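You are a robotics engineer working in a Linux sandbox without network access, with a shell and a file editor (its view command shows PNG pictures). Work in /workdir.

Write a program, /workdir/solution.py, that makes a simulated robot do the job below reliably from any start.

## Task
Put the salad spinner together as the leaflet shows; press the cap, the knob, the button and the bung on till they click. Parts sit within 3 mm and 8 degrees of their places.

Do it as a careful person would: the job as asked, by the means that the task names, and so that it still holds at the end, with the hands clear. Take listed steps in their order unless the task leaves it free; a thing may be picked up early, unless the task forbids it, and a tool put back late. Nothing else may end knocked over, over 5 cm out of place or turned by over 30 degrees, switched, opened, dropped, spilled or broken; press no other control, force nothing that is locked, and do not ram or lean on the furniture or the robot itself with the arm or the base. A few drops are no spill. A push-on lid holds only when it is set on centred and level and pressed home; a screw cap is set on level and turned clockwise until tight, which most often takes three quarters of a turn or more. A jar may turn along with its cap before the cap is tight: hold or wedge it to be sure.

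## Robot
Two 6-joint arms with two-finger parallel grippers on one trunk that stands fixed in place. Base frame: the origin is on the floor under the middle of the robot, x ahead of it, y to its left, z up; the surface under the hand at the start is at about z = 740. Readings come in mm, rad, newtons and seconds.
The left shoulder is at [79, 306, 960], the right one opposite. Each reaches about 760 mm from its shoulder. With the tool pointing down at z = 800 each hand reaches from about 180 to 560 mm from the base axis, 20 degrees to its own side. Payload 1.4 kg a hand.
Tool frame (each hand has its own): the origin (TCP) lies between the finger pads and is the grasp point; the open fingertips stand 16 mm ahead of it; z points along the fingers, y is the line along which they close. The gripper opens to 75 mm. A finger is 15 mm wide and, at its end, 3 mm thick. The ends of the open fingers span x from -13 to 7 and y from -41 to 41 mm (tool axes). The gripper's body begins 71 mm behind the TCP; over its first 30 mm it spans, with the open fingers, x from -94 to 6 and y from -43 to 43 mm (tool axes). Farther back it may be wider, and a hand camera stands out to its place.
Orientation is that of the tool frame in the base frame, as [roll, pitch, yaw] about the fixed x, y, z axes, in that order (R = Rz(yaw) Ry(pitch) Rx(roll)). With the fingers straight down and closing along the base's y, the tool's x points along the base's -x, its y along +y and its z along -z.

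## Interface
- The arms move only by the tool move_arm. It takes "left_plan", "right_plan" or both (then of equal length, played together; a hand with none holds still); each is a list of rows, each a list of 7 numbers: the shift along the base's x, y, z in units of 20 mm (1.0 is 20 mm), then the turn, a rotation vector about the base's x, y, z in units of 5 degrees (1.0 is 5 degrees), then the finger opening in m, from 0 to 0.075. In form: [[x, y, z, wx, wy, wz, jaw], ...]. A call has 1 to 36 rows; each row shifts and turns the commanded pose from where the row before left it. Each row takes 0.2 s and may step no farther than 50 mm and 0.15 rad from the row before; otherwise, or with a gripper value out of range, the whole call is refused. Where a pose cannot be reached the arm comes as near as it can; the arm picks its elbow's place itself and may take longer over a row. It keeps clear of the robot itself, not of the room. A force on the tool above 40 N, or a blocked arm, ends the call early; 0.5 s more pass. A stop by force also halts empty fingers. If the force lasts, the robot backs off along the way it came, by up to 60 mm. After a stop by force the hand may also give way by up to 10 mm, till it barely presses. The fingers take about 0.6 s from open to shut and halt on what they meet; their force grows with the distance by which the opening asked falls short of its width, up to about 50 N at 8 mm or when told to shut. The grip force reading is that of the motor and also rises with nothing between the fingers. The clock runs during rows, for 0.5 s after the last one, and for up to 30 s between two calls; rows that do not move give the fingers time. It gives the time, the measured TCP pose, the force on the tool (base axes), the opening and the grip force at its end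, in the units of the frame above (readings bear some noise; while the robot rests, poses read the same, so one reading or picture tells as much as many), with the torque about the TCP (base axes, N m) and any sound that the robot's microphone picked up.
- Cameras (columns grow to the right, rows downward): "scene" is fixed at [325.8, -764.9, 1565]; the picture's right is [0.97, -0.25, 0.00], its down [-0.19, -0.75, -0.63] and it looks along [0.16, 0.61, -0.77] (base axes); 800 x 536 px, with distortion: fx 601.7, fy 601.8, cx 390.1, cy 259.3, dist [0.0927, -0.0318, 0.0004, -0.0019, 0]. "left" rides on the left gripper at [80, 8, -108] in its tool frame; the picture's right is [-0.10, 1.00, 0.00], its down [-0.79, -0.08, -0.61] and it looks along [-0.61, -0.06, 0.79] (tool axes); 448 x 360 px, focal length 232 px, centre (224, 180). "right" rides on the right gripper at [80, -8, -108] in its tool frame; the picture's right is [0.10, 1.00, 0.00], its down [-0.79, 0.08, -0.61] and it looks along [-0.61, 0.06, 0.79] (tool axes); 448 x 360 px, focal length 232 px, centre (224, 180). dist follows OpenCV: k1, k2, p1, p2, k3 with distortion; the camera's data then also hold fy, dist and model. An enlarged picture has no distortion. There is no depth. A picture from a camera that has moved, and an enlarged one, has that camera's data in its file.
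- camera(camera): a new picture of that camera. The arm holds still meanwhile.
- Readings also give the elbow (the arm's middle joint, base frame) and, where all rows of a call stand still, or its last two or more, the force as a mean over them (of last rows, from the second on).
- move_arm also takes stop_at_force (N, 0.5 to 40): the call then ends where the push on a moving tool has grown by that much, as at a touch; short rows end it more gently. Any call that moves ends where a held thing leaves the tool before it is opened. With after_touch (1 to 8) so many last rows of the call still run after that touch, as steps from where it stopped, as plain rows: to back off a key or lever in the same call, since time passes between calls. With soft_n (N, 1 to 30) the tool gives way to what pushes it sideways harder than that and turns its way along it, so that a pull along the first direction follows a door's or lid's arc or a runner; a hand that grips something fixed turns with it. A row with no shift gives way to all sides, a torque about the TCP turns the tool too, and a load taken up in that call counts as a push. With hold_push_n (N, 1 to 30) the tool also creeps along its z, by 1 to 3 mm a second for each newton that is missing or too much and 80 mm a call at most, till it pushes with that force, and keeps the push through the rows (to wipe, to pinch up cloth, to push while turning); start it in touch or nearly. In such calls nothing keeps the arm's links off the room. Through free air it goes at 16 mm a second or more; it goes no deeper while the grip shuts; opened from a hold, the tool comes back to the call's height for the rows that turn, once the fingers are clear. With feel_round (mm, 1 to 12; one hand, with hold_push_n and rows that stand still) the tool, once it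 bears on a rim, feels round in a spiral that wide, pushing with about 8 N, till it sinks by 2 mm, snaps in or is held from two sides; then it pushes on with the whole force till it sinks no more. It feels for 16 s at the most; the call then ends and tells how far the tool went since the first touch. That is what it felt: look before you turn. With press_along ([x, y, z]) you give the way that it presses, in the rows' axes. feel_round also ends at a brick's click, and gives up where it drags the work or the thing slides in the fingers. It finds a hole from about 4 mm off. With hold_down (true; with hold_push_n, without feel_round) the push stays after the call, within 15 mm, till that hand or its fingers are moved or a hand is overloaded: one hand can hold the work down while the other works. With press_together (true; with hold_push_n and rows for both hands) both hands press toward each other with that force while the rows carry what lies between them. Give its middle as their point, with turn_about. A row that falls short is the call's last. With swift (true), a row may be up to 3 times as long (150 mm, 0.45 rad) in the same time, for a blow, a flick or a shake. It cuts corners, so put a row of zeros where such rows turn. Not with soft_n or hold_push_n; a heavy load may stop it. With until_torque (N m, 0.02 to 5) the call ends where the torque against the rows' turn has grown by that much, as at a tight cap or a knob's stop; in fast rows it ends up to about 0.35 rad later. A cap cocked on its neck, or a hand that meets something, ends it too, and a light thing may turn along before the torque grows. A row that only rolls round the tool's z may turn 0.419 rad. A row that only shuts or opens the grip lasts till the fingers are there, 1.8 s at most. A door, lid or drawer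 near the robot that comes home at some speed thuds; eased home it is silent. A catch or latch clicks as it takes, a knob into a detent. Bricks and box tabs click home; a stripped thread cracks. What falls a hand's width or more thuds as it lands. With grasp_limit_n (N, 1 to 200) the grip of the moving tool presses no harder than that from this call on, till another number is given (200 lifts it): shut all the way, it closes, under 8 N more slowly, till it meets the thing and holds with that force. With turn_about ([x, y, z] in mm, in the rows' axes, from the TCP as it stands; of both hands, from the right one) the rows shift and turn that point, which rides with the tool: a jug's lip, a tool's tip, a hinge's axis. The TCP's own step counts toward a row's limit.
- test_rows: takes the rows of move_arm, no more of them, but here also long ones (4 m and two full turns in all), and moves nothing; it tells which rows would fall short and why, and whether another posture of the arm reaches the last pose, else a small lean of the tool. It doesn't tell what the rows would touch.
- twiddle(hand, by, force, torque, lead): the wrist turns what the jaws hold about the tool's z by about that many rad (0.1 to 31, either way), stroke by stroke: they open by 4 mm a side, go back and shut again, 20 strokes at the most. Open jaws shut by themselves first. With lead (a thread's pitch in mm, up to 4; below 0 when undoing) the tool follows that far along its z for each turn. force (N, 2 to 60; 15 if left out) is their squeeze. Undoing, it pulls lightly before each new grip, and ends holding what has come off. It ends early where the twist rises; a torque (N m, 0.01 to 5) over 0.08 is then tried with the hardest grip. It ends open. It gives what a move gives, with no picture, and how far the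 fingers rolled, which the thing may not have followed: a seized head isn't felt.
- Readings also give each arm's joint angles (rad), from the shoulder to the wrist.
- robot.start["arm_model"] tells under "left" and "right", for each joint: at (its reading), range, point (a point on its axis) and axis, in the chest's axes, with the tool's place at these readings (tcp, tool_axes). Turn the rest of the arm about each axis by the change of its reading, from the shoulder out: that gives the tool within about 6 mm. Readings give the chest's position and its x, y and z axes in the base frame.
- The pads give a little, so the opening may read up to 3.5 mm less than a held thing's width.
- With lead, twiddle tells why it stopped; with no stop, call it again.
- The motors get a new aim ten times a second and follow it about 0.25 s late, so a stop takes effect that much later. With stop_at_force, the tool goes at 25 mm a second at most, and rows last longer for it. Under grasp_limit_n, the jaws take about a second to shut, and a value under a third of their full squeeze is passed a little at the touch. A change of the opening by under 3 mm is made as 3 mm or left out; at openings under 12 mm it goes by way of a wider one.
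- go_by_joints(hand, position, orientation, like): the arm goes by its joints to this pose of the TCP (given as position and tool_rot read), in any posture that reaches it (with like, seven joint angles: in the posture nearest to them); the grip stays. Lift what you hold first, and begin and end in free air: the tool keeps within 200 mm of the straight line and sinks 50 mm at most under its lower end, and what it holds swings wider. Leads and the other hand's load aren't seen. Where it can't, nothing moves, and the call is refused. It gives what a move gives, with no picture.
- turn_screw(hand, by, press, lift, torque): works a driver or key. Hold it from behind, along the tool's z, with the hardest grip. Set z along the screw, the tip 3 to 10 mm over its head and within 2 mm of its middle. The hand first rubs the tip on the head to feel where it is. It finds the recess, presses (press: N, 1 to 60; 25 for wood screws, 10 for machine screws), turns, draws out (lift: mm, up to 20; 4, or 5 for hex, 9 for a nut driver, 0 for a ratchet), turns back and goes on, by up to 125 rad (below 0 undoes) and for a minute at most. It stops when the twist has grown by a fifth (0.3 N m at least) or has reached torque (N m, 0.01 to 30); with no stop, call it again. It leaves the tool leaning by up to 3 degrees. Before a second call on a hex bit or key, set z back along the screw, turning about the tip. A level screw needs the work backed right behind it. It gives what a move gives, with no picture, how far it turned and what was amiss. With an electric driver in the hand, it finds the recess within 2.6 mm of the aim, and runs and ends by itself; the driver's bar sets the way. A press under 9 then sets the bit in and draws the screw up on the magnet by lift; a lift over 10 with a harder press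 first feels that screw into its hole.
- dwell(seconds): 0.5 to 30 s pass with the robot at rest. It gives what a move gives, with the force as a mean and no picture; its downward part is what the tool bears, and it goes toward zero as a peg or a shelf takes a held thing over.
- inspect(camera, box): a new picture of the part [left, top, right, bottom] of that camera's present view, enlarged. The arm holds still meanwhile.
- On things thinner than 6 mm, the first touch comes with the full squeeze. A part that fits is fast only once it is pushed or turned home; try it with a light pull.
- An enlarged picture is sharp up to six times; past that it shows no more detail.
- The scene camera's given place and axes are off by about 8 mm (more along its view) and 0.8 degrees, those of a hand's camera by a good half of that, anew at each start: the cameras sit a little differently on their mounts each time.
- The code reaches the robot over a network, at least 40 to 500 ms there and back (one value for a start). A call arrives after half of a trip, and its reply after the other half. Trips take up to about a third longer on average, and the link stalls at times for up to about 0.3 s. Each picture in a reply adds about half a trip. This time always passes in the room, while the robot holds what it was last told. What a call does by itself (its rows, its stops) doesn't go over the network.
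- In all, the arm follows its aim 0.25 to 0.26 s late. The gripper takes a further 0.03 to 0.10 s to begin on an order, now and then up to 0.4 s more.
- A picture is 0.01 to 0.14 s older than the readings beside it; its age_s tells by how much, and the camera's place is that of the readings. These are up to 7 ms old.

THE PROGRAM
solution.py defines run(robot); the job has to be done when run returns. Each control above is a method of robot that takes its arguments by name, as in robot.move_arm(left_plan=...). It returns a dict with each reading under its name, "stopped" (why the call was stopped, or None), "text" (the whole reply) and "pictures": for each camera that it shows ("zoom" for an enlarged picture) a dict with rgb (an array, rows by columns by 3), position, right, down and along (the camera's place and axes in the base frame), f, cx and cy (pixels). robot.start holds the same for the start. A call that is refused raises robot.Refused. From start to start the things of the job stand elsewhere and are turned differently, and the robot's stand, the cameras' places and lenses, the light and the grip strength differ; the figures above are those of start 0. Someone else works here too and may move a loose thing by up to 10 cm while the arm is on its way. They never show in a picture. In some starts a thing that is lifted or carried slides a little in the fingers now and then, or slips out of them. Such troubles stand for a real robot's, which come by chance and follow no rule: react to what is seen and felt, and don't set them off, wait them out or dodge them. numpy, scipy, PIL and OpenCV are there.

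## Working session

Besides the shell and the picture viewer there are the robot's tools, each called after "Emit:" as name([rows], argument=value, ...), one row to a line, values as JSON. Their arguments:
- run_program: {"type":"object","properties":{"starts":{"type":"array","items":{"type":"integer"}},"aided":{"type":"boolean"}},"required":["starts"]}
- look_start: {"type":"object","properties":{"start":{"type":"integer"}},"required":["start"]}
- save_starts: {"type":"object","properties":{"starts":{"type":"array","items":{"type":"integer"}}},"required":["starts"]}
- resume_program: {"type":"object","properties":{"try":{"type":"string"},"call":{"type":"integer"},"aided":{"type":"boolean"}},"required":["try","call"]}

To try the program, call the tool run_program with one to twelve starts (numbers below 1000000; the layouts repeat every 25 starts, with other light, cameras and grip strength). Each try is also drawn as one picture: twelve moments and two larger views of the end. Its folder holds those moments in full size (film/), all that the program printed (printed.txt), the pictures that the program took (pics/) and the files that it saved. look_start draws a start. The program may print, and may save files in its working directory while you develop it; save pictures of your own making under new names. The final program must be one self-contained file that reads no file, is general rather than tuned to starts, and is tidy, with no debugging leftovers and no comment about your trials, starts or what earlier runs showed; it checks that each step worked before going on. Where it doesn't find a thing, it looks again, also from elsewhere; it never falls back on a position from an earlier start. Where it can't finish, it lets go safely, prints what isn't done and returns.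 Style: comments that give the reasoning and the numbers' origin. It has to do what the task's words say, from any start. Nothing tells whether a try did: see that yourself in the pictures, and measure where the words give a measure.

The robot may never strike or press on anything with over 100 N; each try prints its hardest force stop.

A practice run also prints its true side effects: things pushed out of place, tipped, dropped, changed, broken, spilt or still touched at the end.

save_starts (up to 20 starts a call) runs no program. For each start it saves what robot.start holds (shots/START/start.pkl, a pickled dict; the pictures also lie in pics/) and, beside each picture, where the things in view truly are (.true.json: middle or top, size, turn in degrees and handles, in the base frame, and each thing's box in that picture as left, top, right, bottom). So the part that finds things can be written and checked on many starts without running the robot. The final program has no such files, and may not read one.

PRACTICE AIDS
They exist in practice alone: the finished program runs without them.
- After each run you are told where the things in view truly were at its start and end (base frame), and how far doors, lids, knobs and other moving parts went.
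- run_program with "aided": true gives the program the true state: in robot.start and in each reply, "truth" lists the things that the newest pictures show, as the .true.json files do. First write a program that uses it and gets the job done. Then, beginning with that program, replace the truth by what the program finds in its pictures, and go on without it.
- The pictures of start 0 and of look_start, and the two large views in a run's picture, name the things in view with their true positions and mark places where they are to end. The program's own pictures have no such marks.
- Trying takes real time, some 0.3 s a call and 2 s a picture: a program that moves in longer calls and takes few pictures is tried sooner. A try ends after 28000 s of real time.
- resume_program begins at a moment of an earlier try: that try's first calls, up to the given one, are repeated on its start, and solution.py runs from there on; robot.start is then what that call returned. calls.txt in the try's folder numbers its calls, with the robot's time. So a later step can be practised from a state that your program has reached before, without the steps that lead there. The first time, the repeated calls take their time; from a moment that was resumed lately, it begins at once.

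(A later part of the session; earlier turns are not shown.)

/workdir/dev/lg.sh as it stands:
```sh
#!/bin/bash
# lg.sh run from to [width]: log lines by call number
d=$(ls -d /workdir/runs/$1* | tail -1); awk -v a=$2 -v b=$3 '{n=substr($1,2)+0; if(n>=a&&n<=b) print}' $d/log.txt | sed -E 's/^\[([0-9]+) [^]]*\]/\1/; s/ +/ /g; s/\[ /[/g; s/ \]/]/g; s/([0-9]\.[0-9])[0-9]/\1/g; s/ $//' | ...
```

```bash
cd /workdir && dev/lg.sh 028_start117 684 756 120 | grep -v "not visible" | grep -v "fit .* lid" | head -90; v=runs/028_start117/v; ls $v | grep -E "^07[0-2].*jpg" | tr '\n' ' '
```

```text
685 fit left px3.1 wheel m0.8 n145 s1.2 ok d [0.2 -0.1 -0.6] [-0.3 -0.1 -0.4]
685 fit left px4.7 knob m0.9 n145 s0.2 ok d [-0.0 -0.1 0.0] [-0.1 0.0 0.]
685 fit scene px4.2 wheel m0.8 n379 s1.4 ok d [0.0 0.1 -0.2] [0.3 0.3 -1.8]
685 fit scene px4.5 knob m0.8 n113 s1.8 ok d [-0.5 -0.0 0.1] [-0.2 -0.3 -0.0]
685 seen at [-2.3 0.3 49.2] slant 0.9 doubt 0.5
686 move l 7 [5.9 -1.4 -12.3] -> [369.8 129.2 954.4] F [0.3 -1. 1.1] w 21.4 53.6
686 steer 37.3 at [1.1 -1.1 37.3] slant 0.3 doubt 0.6
687 move l 7 [-0.5 0.6 -12.4] -> [370.4 130.2 940.7] F [-0.4 0.4 1.5] w 21.4 52.6
687 steer 25.4 at [1.7 0. 23.8] slant 0.4 doubt 0.6
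688 move l 3 [-2.2 0.1 -4.2] -> [369.5 130.3 936.6] F [-0.4 0.2 0.3] w 21.4 52.6
688 steer 20.3 at [1.2 0.5 19.8] slant 0.5 doubt 0.6
690 fit left px3.2 wheel m0.8 n170 s1.0 ok d [0.0 -0.0 -0.5] [-0.0 -0.0 0.0]
690 fit left px4.4 knob m0.9 n136 s0.2 ok d [0.0 -0.0 0.0] [0.0 0.0 -0.]
690 fit scene px4.1 wheel m0.8 n333 s0.3 ok d [0.0 -0.0 -0.0] [0.0 0.2 -0.0]
690 fit scene px4.4 knob m0.9 n98 s0.3 ok d [-0.1 0.1 -0.] [-0.3 -0.1 0.]
690 seen at [0.6 1.8 20.7] slant 0.5 doubt 0.4
692 move r 28 [357.5 455.0 -31.2] -> [454.4 -84.9 971.] F [3.7 1.7 0.6] w 75.0 0.1
693 fit right px0.6 wheel m0.7 n82 s0.3 ok d [-0.4 0.1 0.2] [0.1 0.0 -0.0]
693 fit right px0.6 bowl m0.9 n42 s1.4 LOOSEALL(m0.6 s3) d [-0.2 1.5 3.1] [0.0 0.1 0.1]
696 fit left px3.2 wheel m0.7 n169 s0.3 ok d [0.0 0.0 -0.2] [0.0 -0.0 0.0]
696 fit left px4.4 knob m0.9 n136 s0.1 ok d [0.0 -0.0 0.0] [0.0 0.0 -0.0]
696 fit scene px4.2 wheel m0.8 n330 s0.2 ok d [0.0 0.0 -0.0] [0.1 0.1 0.0]
696 fit scene px4.4 knob m0.9 n99 s0.3 ok d [-0.1 0.1 0.0] [-0.2 -0.1 0.]
696 fit right px3.4 wheel m0.7 n322 s1.7 ok d [0.3 -1.1 0.5] [0.2 -0.0 -0.8]
696 fit right px3.7 knob m0.9 n56 s1.6 LOOSE(m0.6 s1) d [-0.0 -0.2 -2.5] [-0.0 0.3 0.0]
696 fit left px3.2 wheel m0.7 n171 s0.2 ok d [-0.0 0.0 -0.1] [-0.0 0. 0.]
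696 fit left px4.3 knob m0.7 n134 s0.9 ok d [-0.0 0.2 0.2] [0.0 -0.1 -0.0]
696 fit scene px4.2 wheel m0.8 n332 s0.1 ok d [0.0 0.0 -0.] [0.0 0.0 -0.0]
696 fit scene px4.4 knob m0.8 n97 s0.2 ok d [-0.0 -0.1 0.1] [-0.1 0.0 0.0]
696 fit right px3.4 wheel m0.7 n302 s0.2 ok d [0.0 -0.1 0.1] [0.1 -0.0 -0.1]
696 fit right px3.7 knob m0.9 n56 s0.1 ok d [0.0 -0.0 -0.0] [-0.0 0.0 0.0]
696 seen at [0.6 1.5 17.8] slant 0.3 doubt 0.2
697 move l 3 [-2.2 0.5 2.2] -> [368.4 130. 937.6] F [-1.3 2.2 0.9] w 21.4 52.6
697 steer 18.5 at [0.6 0.7 19.1] slant 0.3 doubt 0.3
700 fit left px3.2 wheel m0.8 n174 s1.3 ok d [-0.2 -0.2 -0.1] [0.0 -0.0 -0.0]
700 fit left px4.3 knob m0.7 n138 s0.7 ok d [0.0 0.0 0.2] [-0.0 -0.1 0.]
700 fit scene px4.2 wheel m0.8 n335 s0.1 ok d [0.0 -0.0 -0.0] [0.0 0.1 -0.0]
700 fit scene px4.4 knob m0.9 n101 s0.6 ok d [0.1 0.1 0.0] [-0.1 0.1 0.0]
700 fit right px3.4 wheel m0.7 n318 s0.1 ok d [0.0 -0.0 0.1] [0.0 -0. -0.0]
700 fit right px3.7 knob m0.9 n54 s1.3 ok d [-0.0 0.0 0.3] [-0.0 0.0 0.0]
700 seen at [-0.0 2.0 19.6] slant 0.3 doubt 0.2
701 move l 2 [0.2 -2.1 -1.5] -> [369. 129.8 937.2] F [-1.2 2.4 -0.4] w 21.4 52.6
701 steer 18.0 at [0.9 0.7 18.8] slant 0.3 doubt 0.2
702 move l 2 [-1.4 -0.0 -1.4] -> [367.4 130. 935.9] F [1.6 0.5 0.3] w 21.4 52.8
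702 steer 18.0 at [-0.4 1.6 17.5] slant 0.4 doubt 0.3
703 move l 2 [0.6 -1.7 0.8] -> [367.7 126.9 935.9] F [-1.1 2.6 -0.7] w 21.4 52.7
703 steer 18.0 at [0.0 -1.7 17.5] slant 0.3 doubt 0.4
704 move l 3 [2.7 -1. -2.3] -> [367.9 127.7 934.8] F [1.3 -1.6 1.3] w 21.4 52.8
704 steer 15.5 at [0.2 -1.0 16.3] slant 0.6 doubt 0.4
705 move l 2 [-0.1 1.1 -0.7] -> [368.5 128.7 934.8] F [1.3 -2. 1.6] w 21.4 53.1
705 steer 15.3 at [0.7 -0.1 16.3] slant 0.9 doubt 0.4
706 move l 2 [-1.8 0.3 -0.9] -> [368.6 129.5 934.8] F [1.1 -3.5 2.2] w 21.4 53.0
706 steer 15.4 at [1.3 0.7 16.4] slant 1.4 doubt 0.4
707 move l 2 [-1.2 1.4 0.4] -> [369.1 129. 934.9] F [-0.4 -1.3 -0.2] w 21.4 53.2
707 steer 15.8 at [1.5 0.1 17.1] slant 0.9 doubt 0.5
708 move l 3 [-0.8 -2.0 -3.8] -> [368.7 129. 934.2] F [0.7 -3.8 4.3] w 21.4 53.2
708 steer 15.3 at [1.3 0.2 16.1] slant 1.0 doubt 0.5
709 move l 3 [-3.5 2.6 2.0] -> [368. 130. 934.5] F [2.1 -2.5 2.4] w 21.4 53.2
709 steer 16.5 at [0.6 1.1 16.7] slant 1.0 doubt 0.5
710 move l 2 [-0.0 -1.7 -1.5] -> [367.6 129.3 934.1] F [-2. 3.1 2.2] w 21.4 52.9
710 steer 16.2 at [0.5 1.2 16.2] slant 1.0 doubt 0.5
711 move l 3 [3.6 -3.8 -0.4] -> [367.6 127.9 934.1] F [0.8 -0.6 3.8] w 21.4 53.4
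711 steer 15.6 at [0.1 -0.6 16.3] slant 0.4 doubt 0.5
712 move l 2 [-0.5 1.1 -0.3] -> [367.5 128. 934.1] F [0.9 -2.4 4.1] w 21.4 53.2
712 steer 16.4 at [0.0 -0.6 16.3] slant 0.3 doubt 0.5
713 move l 2 [-0.0 0.8 0.2] -> [367.5 128.9 934.1] F [0.9 -2.5 4.9] w 21.4 53.2
713 steer 16.6 at [-0.2 -0.2 16.2] slant 0.3 doubt 0.5
714 move l 2 [-1.1 2.2 2.4] -> [367.6 129.1 934.5] F [1.3 -0.2 1.] w 21.4 52.5
714 steer 16.9 at [-0.3 -0.1 16.7] slant 0.2 doubt 0.5
715 move l 3 [2.1 -1.8 -5.5] -> [368. 128.9 933.6] F [-0.9 -2.4 6.] w 21.4 53.0
715 steer 14.8 at [-0.1 -0.3 15.7] slant 0.3 doubt 0.5
716 move l 2 [0.2 0.4 -2.4] -> [368.8 129.9 933.3] F [-1.7 -2. 7.6] w 21.4 53.1
716 steer 13.7 at [0.3 0.7 15.0] slant 0.5 doubt 0.5
719 fit left px3.3 wheel m0.8 n186 s3.4 ok d [0.5 1. -0.3] [-0.5 0.1 0.2]
719 fit left px4.3 knob m0.9 n136 s2.4 ok d [-0.0 -0.0 1.7] [0.1 -0.0 -0.]
719 fit scene px4.2 wheel m0.8 n301 s0.9 ok d [0.0 0.1 -0.2] [0.3 0.1 0.3]
719 fit scene px4.4 knob m0.9 n102 s0.4 ok d [-0.1 0.0 0.1] [-0.2 -0.3 -0.0]
719 fit right px3.4 wheel m0.7 n297 s1.2 ok d [0.0 0.1 0.2] [0.3 -0.2 -0.8]
719 fit right px3.7 knob m0.9 n61 s0.7 LOOSEALL(m0.9 s12) d [0.3 -1.7 -1.3] [1.1 0.4 0.0]
719 fit left px3.3 wheel m0.8 n216 s0.2 ok d [-0. 0.0 -0.2] [-0.0 0.0 -0.0]
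719 fit left px4.3 knob m0.9 n137 s0.8 ok d [0.1 0.2 0.9] [-0.8 -0.2 -0.]
719 fit scene px4.2 wheel m0.8 n335 s0.3 ok d [0.0 0.0 -0.0] [0.1 0.0 -0.0]
719 fit scene px4.4 knob m0.9 n106 s0.6 ok d [-0.1 0.1 0.0] [-0.5 -0.2 0.0]
719 fit right px3.4 wheel m0.7 n277 s1.9 ok d [0.1 0.0 0.4] [0.0 -0.1 0.0]
719 fit right px3.7 knob m0.9 n60 s0.3 ok d [0.0 -0.1 -0.1] [0.0 0.1 -0.0]
719 seen at [-0.9 -0.3 16.2] slant 1.1 doubt 0.2
719 ENTRY FAILED
720 move l 8 [4.4 2.6 17.3] -> [372.2 130.1 939.6] F [-0.1 0.5 -1.3] w 21.4 52.7
721 move l 4 [-3.9 -1.3 -6.8] -> [367.9 129.7 935.1] F [2.7 -2.4 0.7] w 21.4 53.0
721 steer 20.3 at [-0.8 -1.2 18.4] slant 0.6 doubt 0.5
0700r.jpg 0717l.jpg 0718s.jpg 0719r.jpg 0722l.jpg 0723s.jpg 0724r.jpg 0725l.jpg 0726s.jpg 0727r.jpg 0729l.jpg 
```

```bash
cd /workdir && sed -n '/^def lathe/,/^SHAPES/p' src/20_shapes.py; sed -n '/^}/,$p' src/20_shapes.py | head -30; grep -n "shape.large" src/*.py | cut -c1-170
```

```text
def lathe(*profile, teeth=None):
    return Turned((0, 0, profile), teeth=teeth)


def pin(x, y, radius, foot, top):
    return x, y, [(radius, foot), (radius, top - 1), (radius - 1, top), (0, top)]


def dome(radius, foot):
    return [(radius, foot), (0.93 * radius, foot + 1.1), (0.78 * radius, foot + 1.9), (0.45 * radius, foot + 2.7),
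            (0, foot + 3)]


def socket(x, outer, inner, foot, top):
    return x, 0, [(outer, foot), (outer, top), (inner + 1, top), (inner, top - 1), (inner, foot)]


# The parts' measures come from enlarged pictures of them.
PLANET_PINS = [25.5 * np.array([np.cos(a), np.sin(a)]) for a in np.radians([90, 210, 330])]
BRAKE_X, BUNG_X, CRANK_X = -73.0, 73.0, 33.0
SHAPES = {
}
REVERSIBLE = "collar", "plunger"  # the same either way up
LYING = {"planet": (90, 130), "knob": (83,), "bung": (122,)}  # their tilts when fallen over; the others' is 90
TABLE_Z, BOARD_Z = 740.0, 748.0
BOARD_HALF = np.array([167.5, 150.0])
BOARD = Wire([(x, y, 0) for x, y in BOARD_HALF * [(1, 1), (1, -1), (-1, -1), (-1, 1), (1, 1)]])


class Convex:
    """The hull of some points, thought larger by pad."""

    def __init__(self, points, pad=0.0):
        hull = ConvexHull(np.array(points, float))
        self.corners, self.pad = hull.points[hull.vertices], pad
        self.planes = np.unique(np.round(hull.equations, 4), axis=0)
        self.middle = (self.corners.min(0) + self.corners.max(0)) / 2
        self.size = norm(self.corners - self.middle).max() + pad

    def distance(self, points):
        """A lower bound of each point's distance, negative inside."""
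        return (points @ self.planes[:, :3].T + self.planes[:, 3]).max(1) - self.pad

    def blocks(self, points, eye, margin):
        above = points @ self.planes[:, :3].T + self.planes[:, 3] - margin
        rate = (eye - points) @ self.planes[:, :3].T
        crossing = -above / np.where(rate == 0, 1e-9, rate)
        return np.where(rate < 0, crossing, 0).max(1, initial=0) < np.where(rate < 0, 1, crossing).min(1, initial=1)


def box(xs, ys, zs, pad=0.0):
src/50_planning.py:127:        for lean in range(-30, 51, 5) if shape.large else range(-45, 66, 5):  # from above, down to the least height
src/50_planning.py:131:        if not shape.large:  # from the side or from below, with the pad's own point or a shallower one
src/50_planning.py:137:    if not shape.large:
src/50_planning.py:210:    foot = norm(shape.cloud[shape.cloud[:, 2] < 9, :2]).max() if shape.large else shape.size
src/50_planning.py:231:        if not part.shape.large and tilt_of(part.pose) > 55 * DEG:  # it may as well lie, along an arm's reach
src/60_bench.py:59:            if part.known and part.shape.large:
src/60_bench.py:244:        large = [part for part in self.parts if part.known and part.shape.large and part not in without
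src/70_finding.py:121:        if not view.shows(centre, 0 if self.shape.large else 1.2 * self.shape.size * view.f / max(centre[2], 20)):
src/70_finding.py:131:        ground = bench.obstacles(bench.parts).floor(line) if self.shape.large else bench.ground(line)
src/70_finding.py:133:        if self.shape.large:
src/70_finding.py:143:            if not self.shape.large and kind not in REVERSIBLE:
src/70_finding.py:152:        if self.score < 1.4 or self.shape.large:
src/70_finding.py:153:            return self.shape.large and self.score > 1.2
src/70_finding.py:180:        tilt, aside = 3 if self.shape.large else 0.7 if steady else 10, 0.2 * self.shape.size
src/70_finding.py:219:    points, large = put(T, part.shape.cloud), part.shape.large
src/70_finding.py:252:            rivals = {part.kind: part for part in parts if not part.known and part.shape.large == large
src/75_searching.py:9:    large = [part for part in bench.parts if part.shape.large]
src/75_searching.py:128:    work = [part for part in bench.parts if part.shape.large and part.rides_on(bowl)][::-1]
src/80_handling.py:336:            stored = self.push(seat.entry + 5, 7, 20 if self.part.shape.large else 12)
src/90_job.py:41:    small = np.array([part.middle for part in bench.parts if part.known and not part.shape.large]).reshape(-1, 3)
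src/90_job.py:103:            if not (examined or part.shape.large) and (failures or tilt_of(part.pose) > 3 * DEG):
src/90_job.py:108:                if part.shape.large:
```

```bash
cd /workdir && sed -n '1,/^def board_slopes/p' src/70_finding.py
```

```text
# ======================================================================================
# Finding the boards and the parts: colour gives a clue, outline and edges give the pose
# ======================================================================================

COLOURS = {"bowl": "white", "lid": "white", "plate": "white", "basket": "green", "wheel": "green",
           "knob": "red", "button": "blue", "planet": "orange", "sun": "yellow", "bung": "yellow",
           "cap": "white", "collar": "grey", "plunger": "black"}
DULL = "white", "grey", "black"  # the hands and the other parts show these too
CELL = 2.0  # mm to a cell of the table's map
MAP = np.moveaxis(np.mgrid[200:800:CELL, -800:800:CELL, 0:1][..., 0], 0, -1)  # all that is in reach


def ramp(x, low, high):
    return np.clip((x - low) / (high - low), 0, 1)


@functools.lru_cache(3)
def colours_in(view):
    """For each colour, how far each pixel has it. Tints are logarithms of ratios, which shade
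    changes little, and are taken against the wood, which cancels the camera's cast."""
    red, green, blue = np.log(cv2.GaussianBlur(view.rgb.astype(np.float32), (0, 0), 0.7) + 10).transpose(2, 0, 1)
    tints = np.dstack([red - green, green - blue, green])
    wood = np.all(np.abs(tints - (0.22, 0.46, 5)) < (0.14, 0.16, 1), axis=2)
    wood = np.median(tints[wood], axis=0) if wood.mean() > 0.05 else (0.22, 0.44, np.median(green))
    redder, yellower, lighter = (tints - np.float32(wood)).transpose(2, 0, 1)
    neutral = 1 - ramp(np.abs(redder - 0.55 * yellower), 0.12, 0.25)
    crimson = ramp(0.45 * redder - yellower, 0.17, 0.32)
    return {
        "green": ramp(-redder, 0.15, 0.35) * ramp(yellower, -0.25, -0.1),
        "yellow": ramp(yellower - 2 * redder, 0.12, 0.35) * ramp(redder, -0.15, -0.05),
        "orange": ramp(redder - 0.5 * np.clip(yellower, 0, 0.35), 0.08, 0.18) * (1 - crimson),
        "red": ramp(redder, 0.2, 0.4) * crimson,
        "blue": ramp(-yellower, 0.42, 0.6),
        "white": ramp(-yellower, 0.05, 0.18) * ramp(yellower, -0.55, -0.42) * ramp(lighter, -0.9, -0.5) * neutral,
        "grey": ramp(-yellower - 0.12 * lighter, 0.08, 0.2) * ramp(yellower, -0.55, -0.42) * neutral,
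        "black": ramp(-lighter - 2 * yellower, 1.0, 1.5) * ramp(yellower, -0.55, -0.42),
        "wood": ramp(yellower, -0.2, -0.12) * ramp(-yellower, -0.4, -0.25) * neutral,
        "board": lighter - 2 * redder,  # the boards are paler than the table
    }


def paint(canvas, pixels):
    cv2.fillConvexPoly(canvas, cv2.convexHull(np.int32(pixels * 16)), 1, cv2.LINE_8, 4)


def unexplained(bench, view, colour):
    """Which pixels are not accounted for by known things that may show this colour."""
    things = [(part.pose, part.shape.hulls) for part in bench.parts
              if part.known and (colour in DULL or COLOURS[part.kind] == colour)]
    if colour in DULL:
        for arm in bench.arms:
            own = view.camera is arm.camera
            things.append((arm.pose, [piece.corners for piece in hand_pieces(round(arm.width))[:5 if own else None]]))
            things += [(T, [ARM_LINK.corners]) for T in links_at(arm.side, arm.q)[1:3] if not own]
    covered, back = np.zeros(view.rgb.shape[:2], np.uint8), inverse(view.camera.pose)
    for T, hulls in things:
        for hull in hulls:
            points = put(back @ T, hull)
            if points[:, 2].min() > 5:
                u = view.pixels(points)
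                paint(covered, (u[:, None] + 2.5 * view.f / points[:, 2:, None] * SPINS[::6, :2, 0]).reshape(-1, 2))
    return np.float32(1 - covered)


def mapped(view, image, height):
    """The image laid out on the table's map, as if all in it were at this height."""
    back = inverse(view.camera.pose)
    K = np.array([[view.f, 0, view.centre[0]], [0, view.f, view.centre[1]], [0, 0, 1]])
    H = np.c_[CELL * back[:3, 1], CELL * back[:3, 0], put(back, MAP[0, 0] + UP * height)]
    ahead = put(back, MAP + UP * height)[..., 2] > 20
    return cv2.warpPerspective(image, K @ H, MAP.shape[1::-1], flags=cv2.INTER_LINEAR | cv2.WARP_INVERSE_MAP) * ahead


def clues(bench, view, kind):
    """The points where a patch of the part's colour and size stands out, the likeliest first."""
    shape, colour = SHAPES[kind], COLOURS[kind]
    height, cells = BOARD_Z + shape.height / 2, shape.size / CELL
    free, tints = unexplained(bench, view, colour), colours_in(view)
    # The leaflet's drawings and the cloths have the colours too, but neither wood nor parts around them.
    ground = np.maximum(tints["wood"], 1 - unexplained(bench, view, "white"))
    patch, ground, valid = (mapped(view, image * free, height) for image in (tints[colour], ground, 1))
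    inner, outer, ground, around = (cv2.GaussianBlur(image, (0, 0), share * cells) for image, share in
                                    ((patch, 0.45), (patch, 1.2), (ground, 1.2), (valid, 1.2)))
    score = (inner - outer / (around + 0.1)) * ramp(ground / (around + 0.01), 0.25, 0.55) * bench.in_area(MAP)
    peaks = (score > 0.13) & (score == cv2.dilate(score, np.ones((int(2 * cells) | 1,) * 2, np.uint8)))
    return (MAP[peaks] + UP * height)[np.argsort(-score[peaks])]


def resting_tilts(kind):
    """The tilts at which a part can rest on level ground; a large one is taken to stand upright."""
    return np.radians([0] if SHAPES[kind].large else [0, *LYING.get(kind, [90]), 180])


def leaning_attitudes():
    """Against an edge or another thing, a part may rest any way: axes all round, 16 degrees apart."""
    n = np.arange(150) + 0.5
    return about(2, n * np.pi * (3 - np.sqrt(5))) @ about(1, np.arccos(1 - n / 75))


def best_spins(view, shape, T):
    """The three turns of T about its axis that lay the shape's edges on most contrast."""
    def contrast(T):
        M = inverse(view.camera.pose) @ T
        points = put(M, shape.edges(inverse(M)[:3, 3], 3)[0])
        u = np.int32(view.pixels(points[view.shows(points)]) + 0.5)
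        return view.contrast[u[:, 1], u[:, 0]].sum() / len(points)
    return sorted(T @ SPINS, key=contrast)[:-4:-1]


class Sighting:
    """The likeliest pose of a part of this kind near a clue. `score` tells whether there is such a
    part at all; `rank` compares it with other poses and kinds."""

    def __init__(self, bench, view, kind, point):
        self.view, self.kind, self.shape = view, kind, SHAPES[kind]
        self.rank, self.score, self.pose = 0.0, 0.0, None
        self.eye, self.back, self.hidden = view.camera.pose, inverse(view.camera.pose), bench.cover(view.camera)
        centre = put(self.back, point)
        # Cut off by the picture's border, a sheet of paper may look like a small part.
        if not view.shows(centre, 0 if self.shape.large else 1.2 * self.shape.size * view.f / max(centre[2], 20)):
            return
        # The outlines are compared on a small canvas, with 20 pixels to the part's size.
        self.scale, self.origin = 20 / self.shape.size * centre[2] / view.f, view.pixels(centre)
        free, colour = unexplained(bench, view, COLOURS[kind]), colours_in(view)[COLOURS[kind]]
        warp = np.c_[np.eye(2) * self.scale, 56 - self.origin * self.scale]
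        self.free, self.colour = (cv2.warpAffine(cv2.GaussianBlur(image, (0, 0), 0.4 / self.scale), warp, (113, 113))
                                  for image in (free, free * colour))
        # The part's middle is on the line of sight, where that passes half its height above the ground.
        line = self.behind(self.origin, np.arange(900, TABLE_Z, -1.0))
        ground = bench.obstacles(bench.parts).floor(line) if self.shape.large else bench.ground(line)
        self.ground = TABLE_Z if kind == "bowl" else ground[np.argmax(line[:, 2] - self.shape.middle[2] <= ground)]
        if self.shape.large:
            tried = self.likeliest(np.eye(4)[None], 1)
            if tried and kind in LEAFLET_YAW:  # only the edges tell the yaw
                tried = best_spins(view, self.shape, self.judge(tried[0])[2])
        else:
            lying = np.vstack([SPINS @ about(1, tilt) for tilt in resting_tilts(kind)[1:-1]])
            tried = (self.likeliest(about(1, [0, np.pi]), 2) + self.likeliest(lying, 4)
                     + self.likeliest(leaning_attitudes(), 5))
        if tried:
            best = max(map(self.judge, tried), key=lambda verdict: verdict[0])
            if not self.shape.large and kind not in REVERSIBLE:
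                best = max(best, self.judge(best[2] @ self.shape.flip), key=lambda verdict: verdict[0])
            self.rank, self.score, self.pose = best

    @property
    def sure(self):
        """Outline and edges each score 1 at the most. Nothing else comes near a large part, though its
        own shadow takes some of its outline. A stain or a drawing may score 1.3 as a small part, and
        printed lines even more as a dull ring that is seen edge-on, which is a mere rectangle."""
        if self.score < 1.4 or self.shape.large:
            return self.shape.large and self.score > 1.2
        edge_on = abs(unit(self.pose[:3, 3] - self.eye[:3, 3]) @ self.pose[:3, 2]) < 0.25
        return self.rank > (2.9 if edge_on and self.kind in ("cap", "collar") else 1.9)

    def likeliest(self, attitudes, count):
        """The poses in these attitudes that look most like the picture at a glance, no two alike."""
        guesses, chosen = [], []
        for R in attitudes[attitudes[:, 2, 2] > (-0.1 if self.kind in REVERSIBLE else -2), :3, :3]:
            overlap, shift = self.overlap(self.resting(R, self.origin), 20)
            if overlap > 0.3:
                T = self.resting(R, self.origin + shift / self.scale)
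                guesses.append((overlap + self.glance(T), T))
        for _, T in sorted(guesses, key=lambda guess: -guess[0]):
            if all(T[:3, 2] @ other[:3, 2] < np.cos(20 * DEG) for other in chosen):
                chosen.append(T)
        return chosen[:count]

    def glance(self, T):
        """How well the edges at T run along those of the picture, blurred till a gear's teeth merge."""
        M = self.back @ T
        points, tangents, _ = self.shape.edges(inverse(M)[:3, 3], self.shape.size / 8)
        u, ahead = (self.view.pixels(put(M, at)) for at in (points, points + tangents))
        return self.view.agreement(u[None], unit(ahead - u)[:, ::-1] * [1, -1], 1.2 / self.scale)[0]

    def judge(self, T):
        """Fits the part's edges from this guess; gives the rank, the score and the pose."""
        steady = np.abs(tilt_of(T) - resting_tilts(self.kind)).min() < 1.5 * DEG
        tilt, aside = 3 if self.shape.large else 0.7 if steady else 10, 0.2 * self.shape.size
        A = both(self.back[:3, :3]) @ lever(-T[:3, :3] @ self.shape.middle)
        fit = Fit(self.view, self.shape, self.back @ T, A @ np.diag(spread((aside, aside, 5), (tilt, tilt, 8)) ** 2) @ A.T,
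                  lambda points: self.hidden(self.eye[:3, 3], put(self.eye, points)), starts=1)
        T = self.eye @ fit.pose
        score = fit.match * (fit.count >= 14) + self.overlap(T, 1)[0] + 0.05 * steady
        # An upright cap's edges are all there in the picture of one that is upside down, so a pose
        # also gains by the length of the edges that it explains.
        explained = (fit.match - 0.45) * fit.length / (2 * np.pi * self.shape.size)
        rank = score + explained + self.glance(T) / 2 + 0.15 * steady
        DEV.hyp(self.kind, T, fit, score, rank)  # dev
        return rank, score, T

    def behind(self, pixel, heights):
        """The points at these heights on the pixel's line of sight."""
        ray = self.eye[:3, :3] @ np.r_[(pixel - self.view.centre) / self.view.f, 1]
        return self.eye[:3, 3] + np.multiply.outer(heights - self.eye[2, 3], ray / ray[2])

    def resting(self, R, pixel):
        """The pose in this attitude that rests on the ground with its middle behind the pixel."""
        low = ((self.shape.cloud - self.shape.middle) @ R[2]).min()
        return pose(self.behind(pixel, self.ground - low) - R @ self.shape.middle, R)

    def overlap(self, T, slack):
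        """How well the outline at T covers the colour and no more, at its best shift."""
        inside = np.zeros((113 - 2 * slack,) * 2, np.uint8)
        for hull in self.shape.hulls:
            paint(inside, (self.view.pixels(put(self.back @ T, hull)) - self.origin) * self.scale + 56 - slack)
        rim = cv2.dilate(inside, cv2.getStructuringElement(cv2.MORPH_ELLIPSE, (13, 13))) - inside
        covered, seen, spilt = (cv2.matchTemplate(image, np.float32(mask), cv2.TM_CCORR) for image, mask in
                                ((self.colour, inside), (self.free, inside), (self.colour, rim)))
        share = covered / (np.maximum(seen, 0.7 * inside.sum()) + spilt + 1)
        _, best, _, at = cv2.minMaxLoc(share)
        return best, np.array(at) - slack


def settle(bench, part):
    """Learns from the part's lying on something: how high it is, and at which tilt it rests."""
    T, J = part.frame()
    points, large = put(T, part.shape.cloud), part.shape.large
    foot = points[points[:, 2] < points[:, 2].min() + (4 if large else 9)]
    foot = (foot[::3, None] + 3 * SPINS[::9, :3, 0]).reshape(-1, 3)
    under = bench.obstacles(bench.parts).floor(foot) if large else bench.ground(foot + 7 * UP)
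    under = np.array([TABLE_Z]) if part.kind == "bowl" else under
    flat = np.ptp(under) < 0.5
    # Across an edge a part may rest at any tilt; if it looks steady all the same, it is on the
    # upper or the lower side, whichever has most of its foot.
    rest, hinge = min(resting_tilts(part.kind), key=lambda tilt: abs(tilt - tilt_of(T))), unit(np.cross(UP, T[:3, 2]))
    info, turn = np.zeros((6, 6)), (rest - tilt_of(T)) * hinge
    if norm(turn) < (10 if flat else 3.5) * DEG:
        sure = flat or large and np.mean(under == under.max()) > 0.7
        level = np.sin(rest) < 0.1
        info[2, 2] = (3.5 if not sure else 0.3 if level else 0.7) ** -2
        info[3:, 3:] = (np.diag([1, 1, 0]) if level else np.outer(hinge, hinge)) / (DEG * (0.15 if sure and level else 1.5)) ** 2
        ground = np.median(under)
    else:
        info[2, 2], ground, turn = (1.5 + np.ptp(under) / 2) ** -2, under.mean(), 0 * turn
        part.doubt(spread(1, 2 if large else 4))  # one view may mistake a tilt
    J = lever(part.middle - T[:3, 3]) @ J
    sink = part.middle[2] + ((points - part.middle) @ rotation(turn)[2]).min() - ground
    if sink < 5 + 3 * np.sqrt(J[2] @ bench.belief.cov @ J[2]):  # else it hangs on a pin, or lies on another part
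        bench.belief.learn(J, info, info @ np.r_[0, 0, -sink, turn])


def spot(bench, view, parts):
    """Looks for these parts in a view, and takes an enlarged picture of each clue."""
    for kind in COLOURS:
        if not any(part.kind == kind and not part.known for part in parts):
            continue
        for point in clues(bench, view, kind)[:6]:
            large = SHAPES[kind].large
            # Parts of one colour are told apart by their shapes.
            rivals = {part.kind: part for part in parts if not part.known and part.shape.large == large
                      and (COLOURS[part.kind] == COLOURS[kind] or {COLOURS[part.kind], COLOURS[kind]} <= set(DULL))}
            if kind not in rivals:
                break
            close = bench.shoot(view.camera, point, SHAPES[kind].size + 25)
            best = max((Sighting(bench, close, rival, point) for rival in rivals), key=lambda sighting: sighting.rank)
            DEV.sighted(bench, close, kind, point, best)  # dev
            if best.sure:
                part = rivals[best.kind]
                part.reset(best.pose, spread(30, 8))
                part.known = bench.measure(close, part)
                if part.known and (part.kind == "bowl" or bench.boards[0].known):
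                    settle(bench, part)


def board_slopes(bench, view):
```

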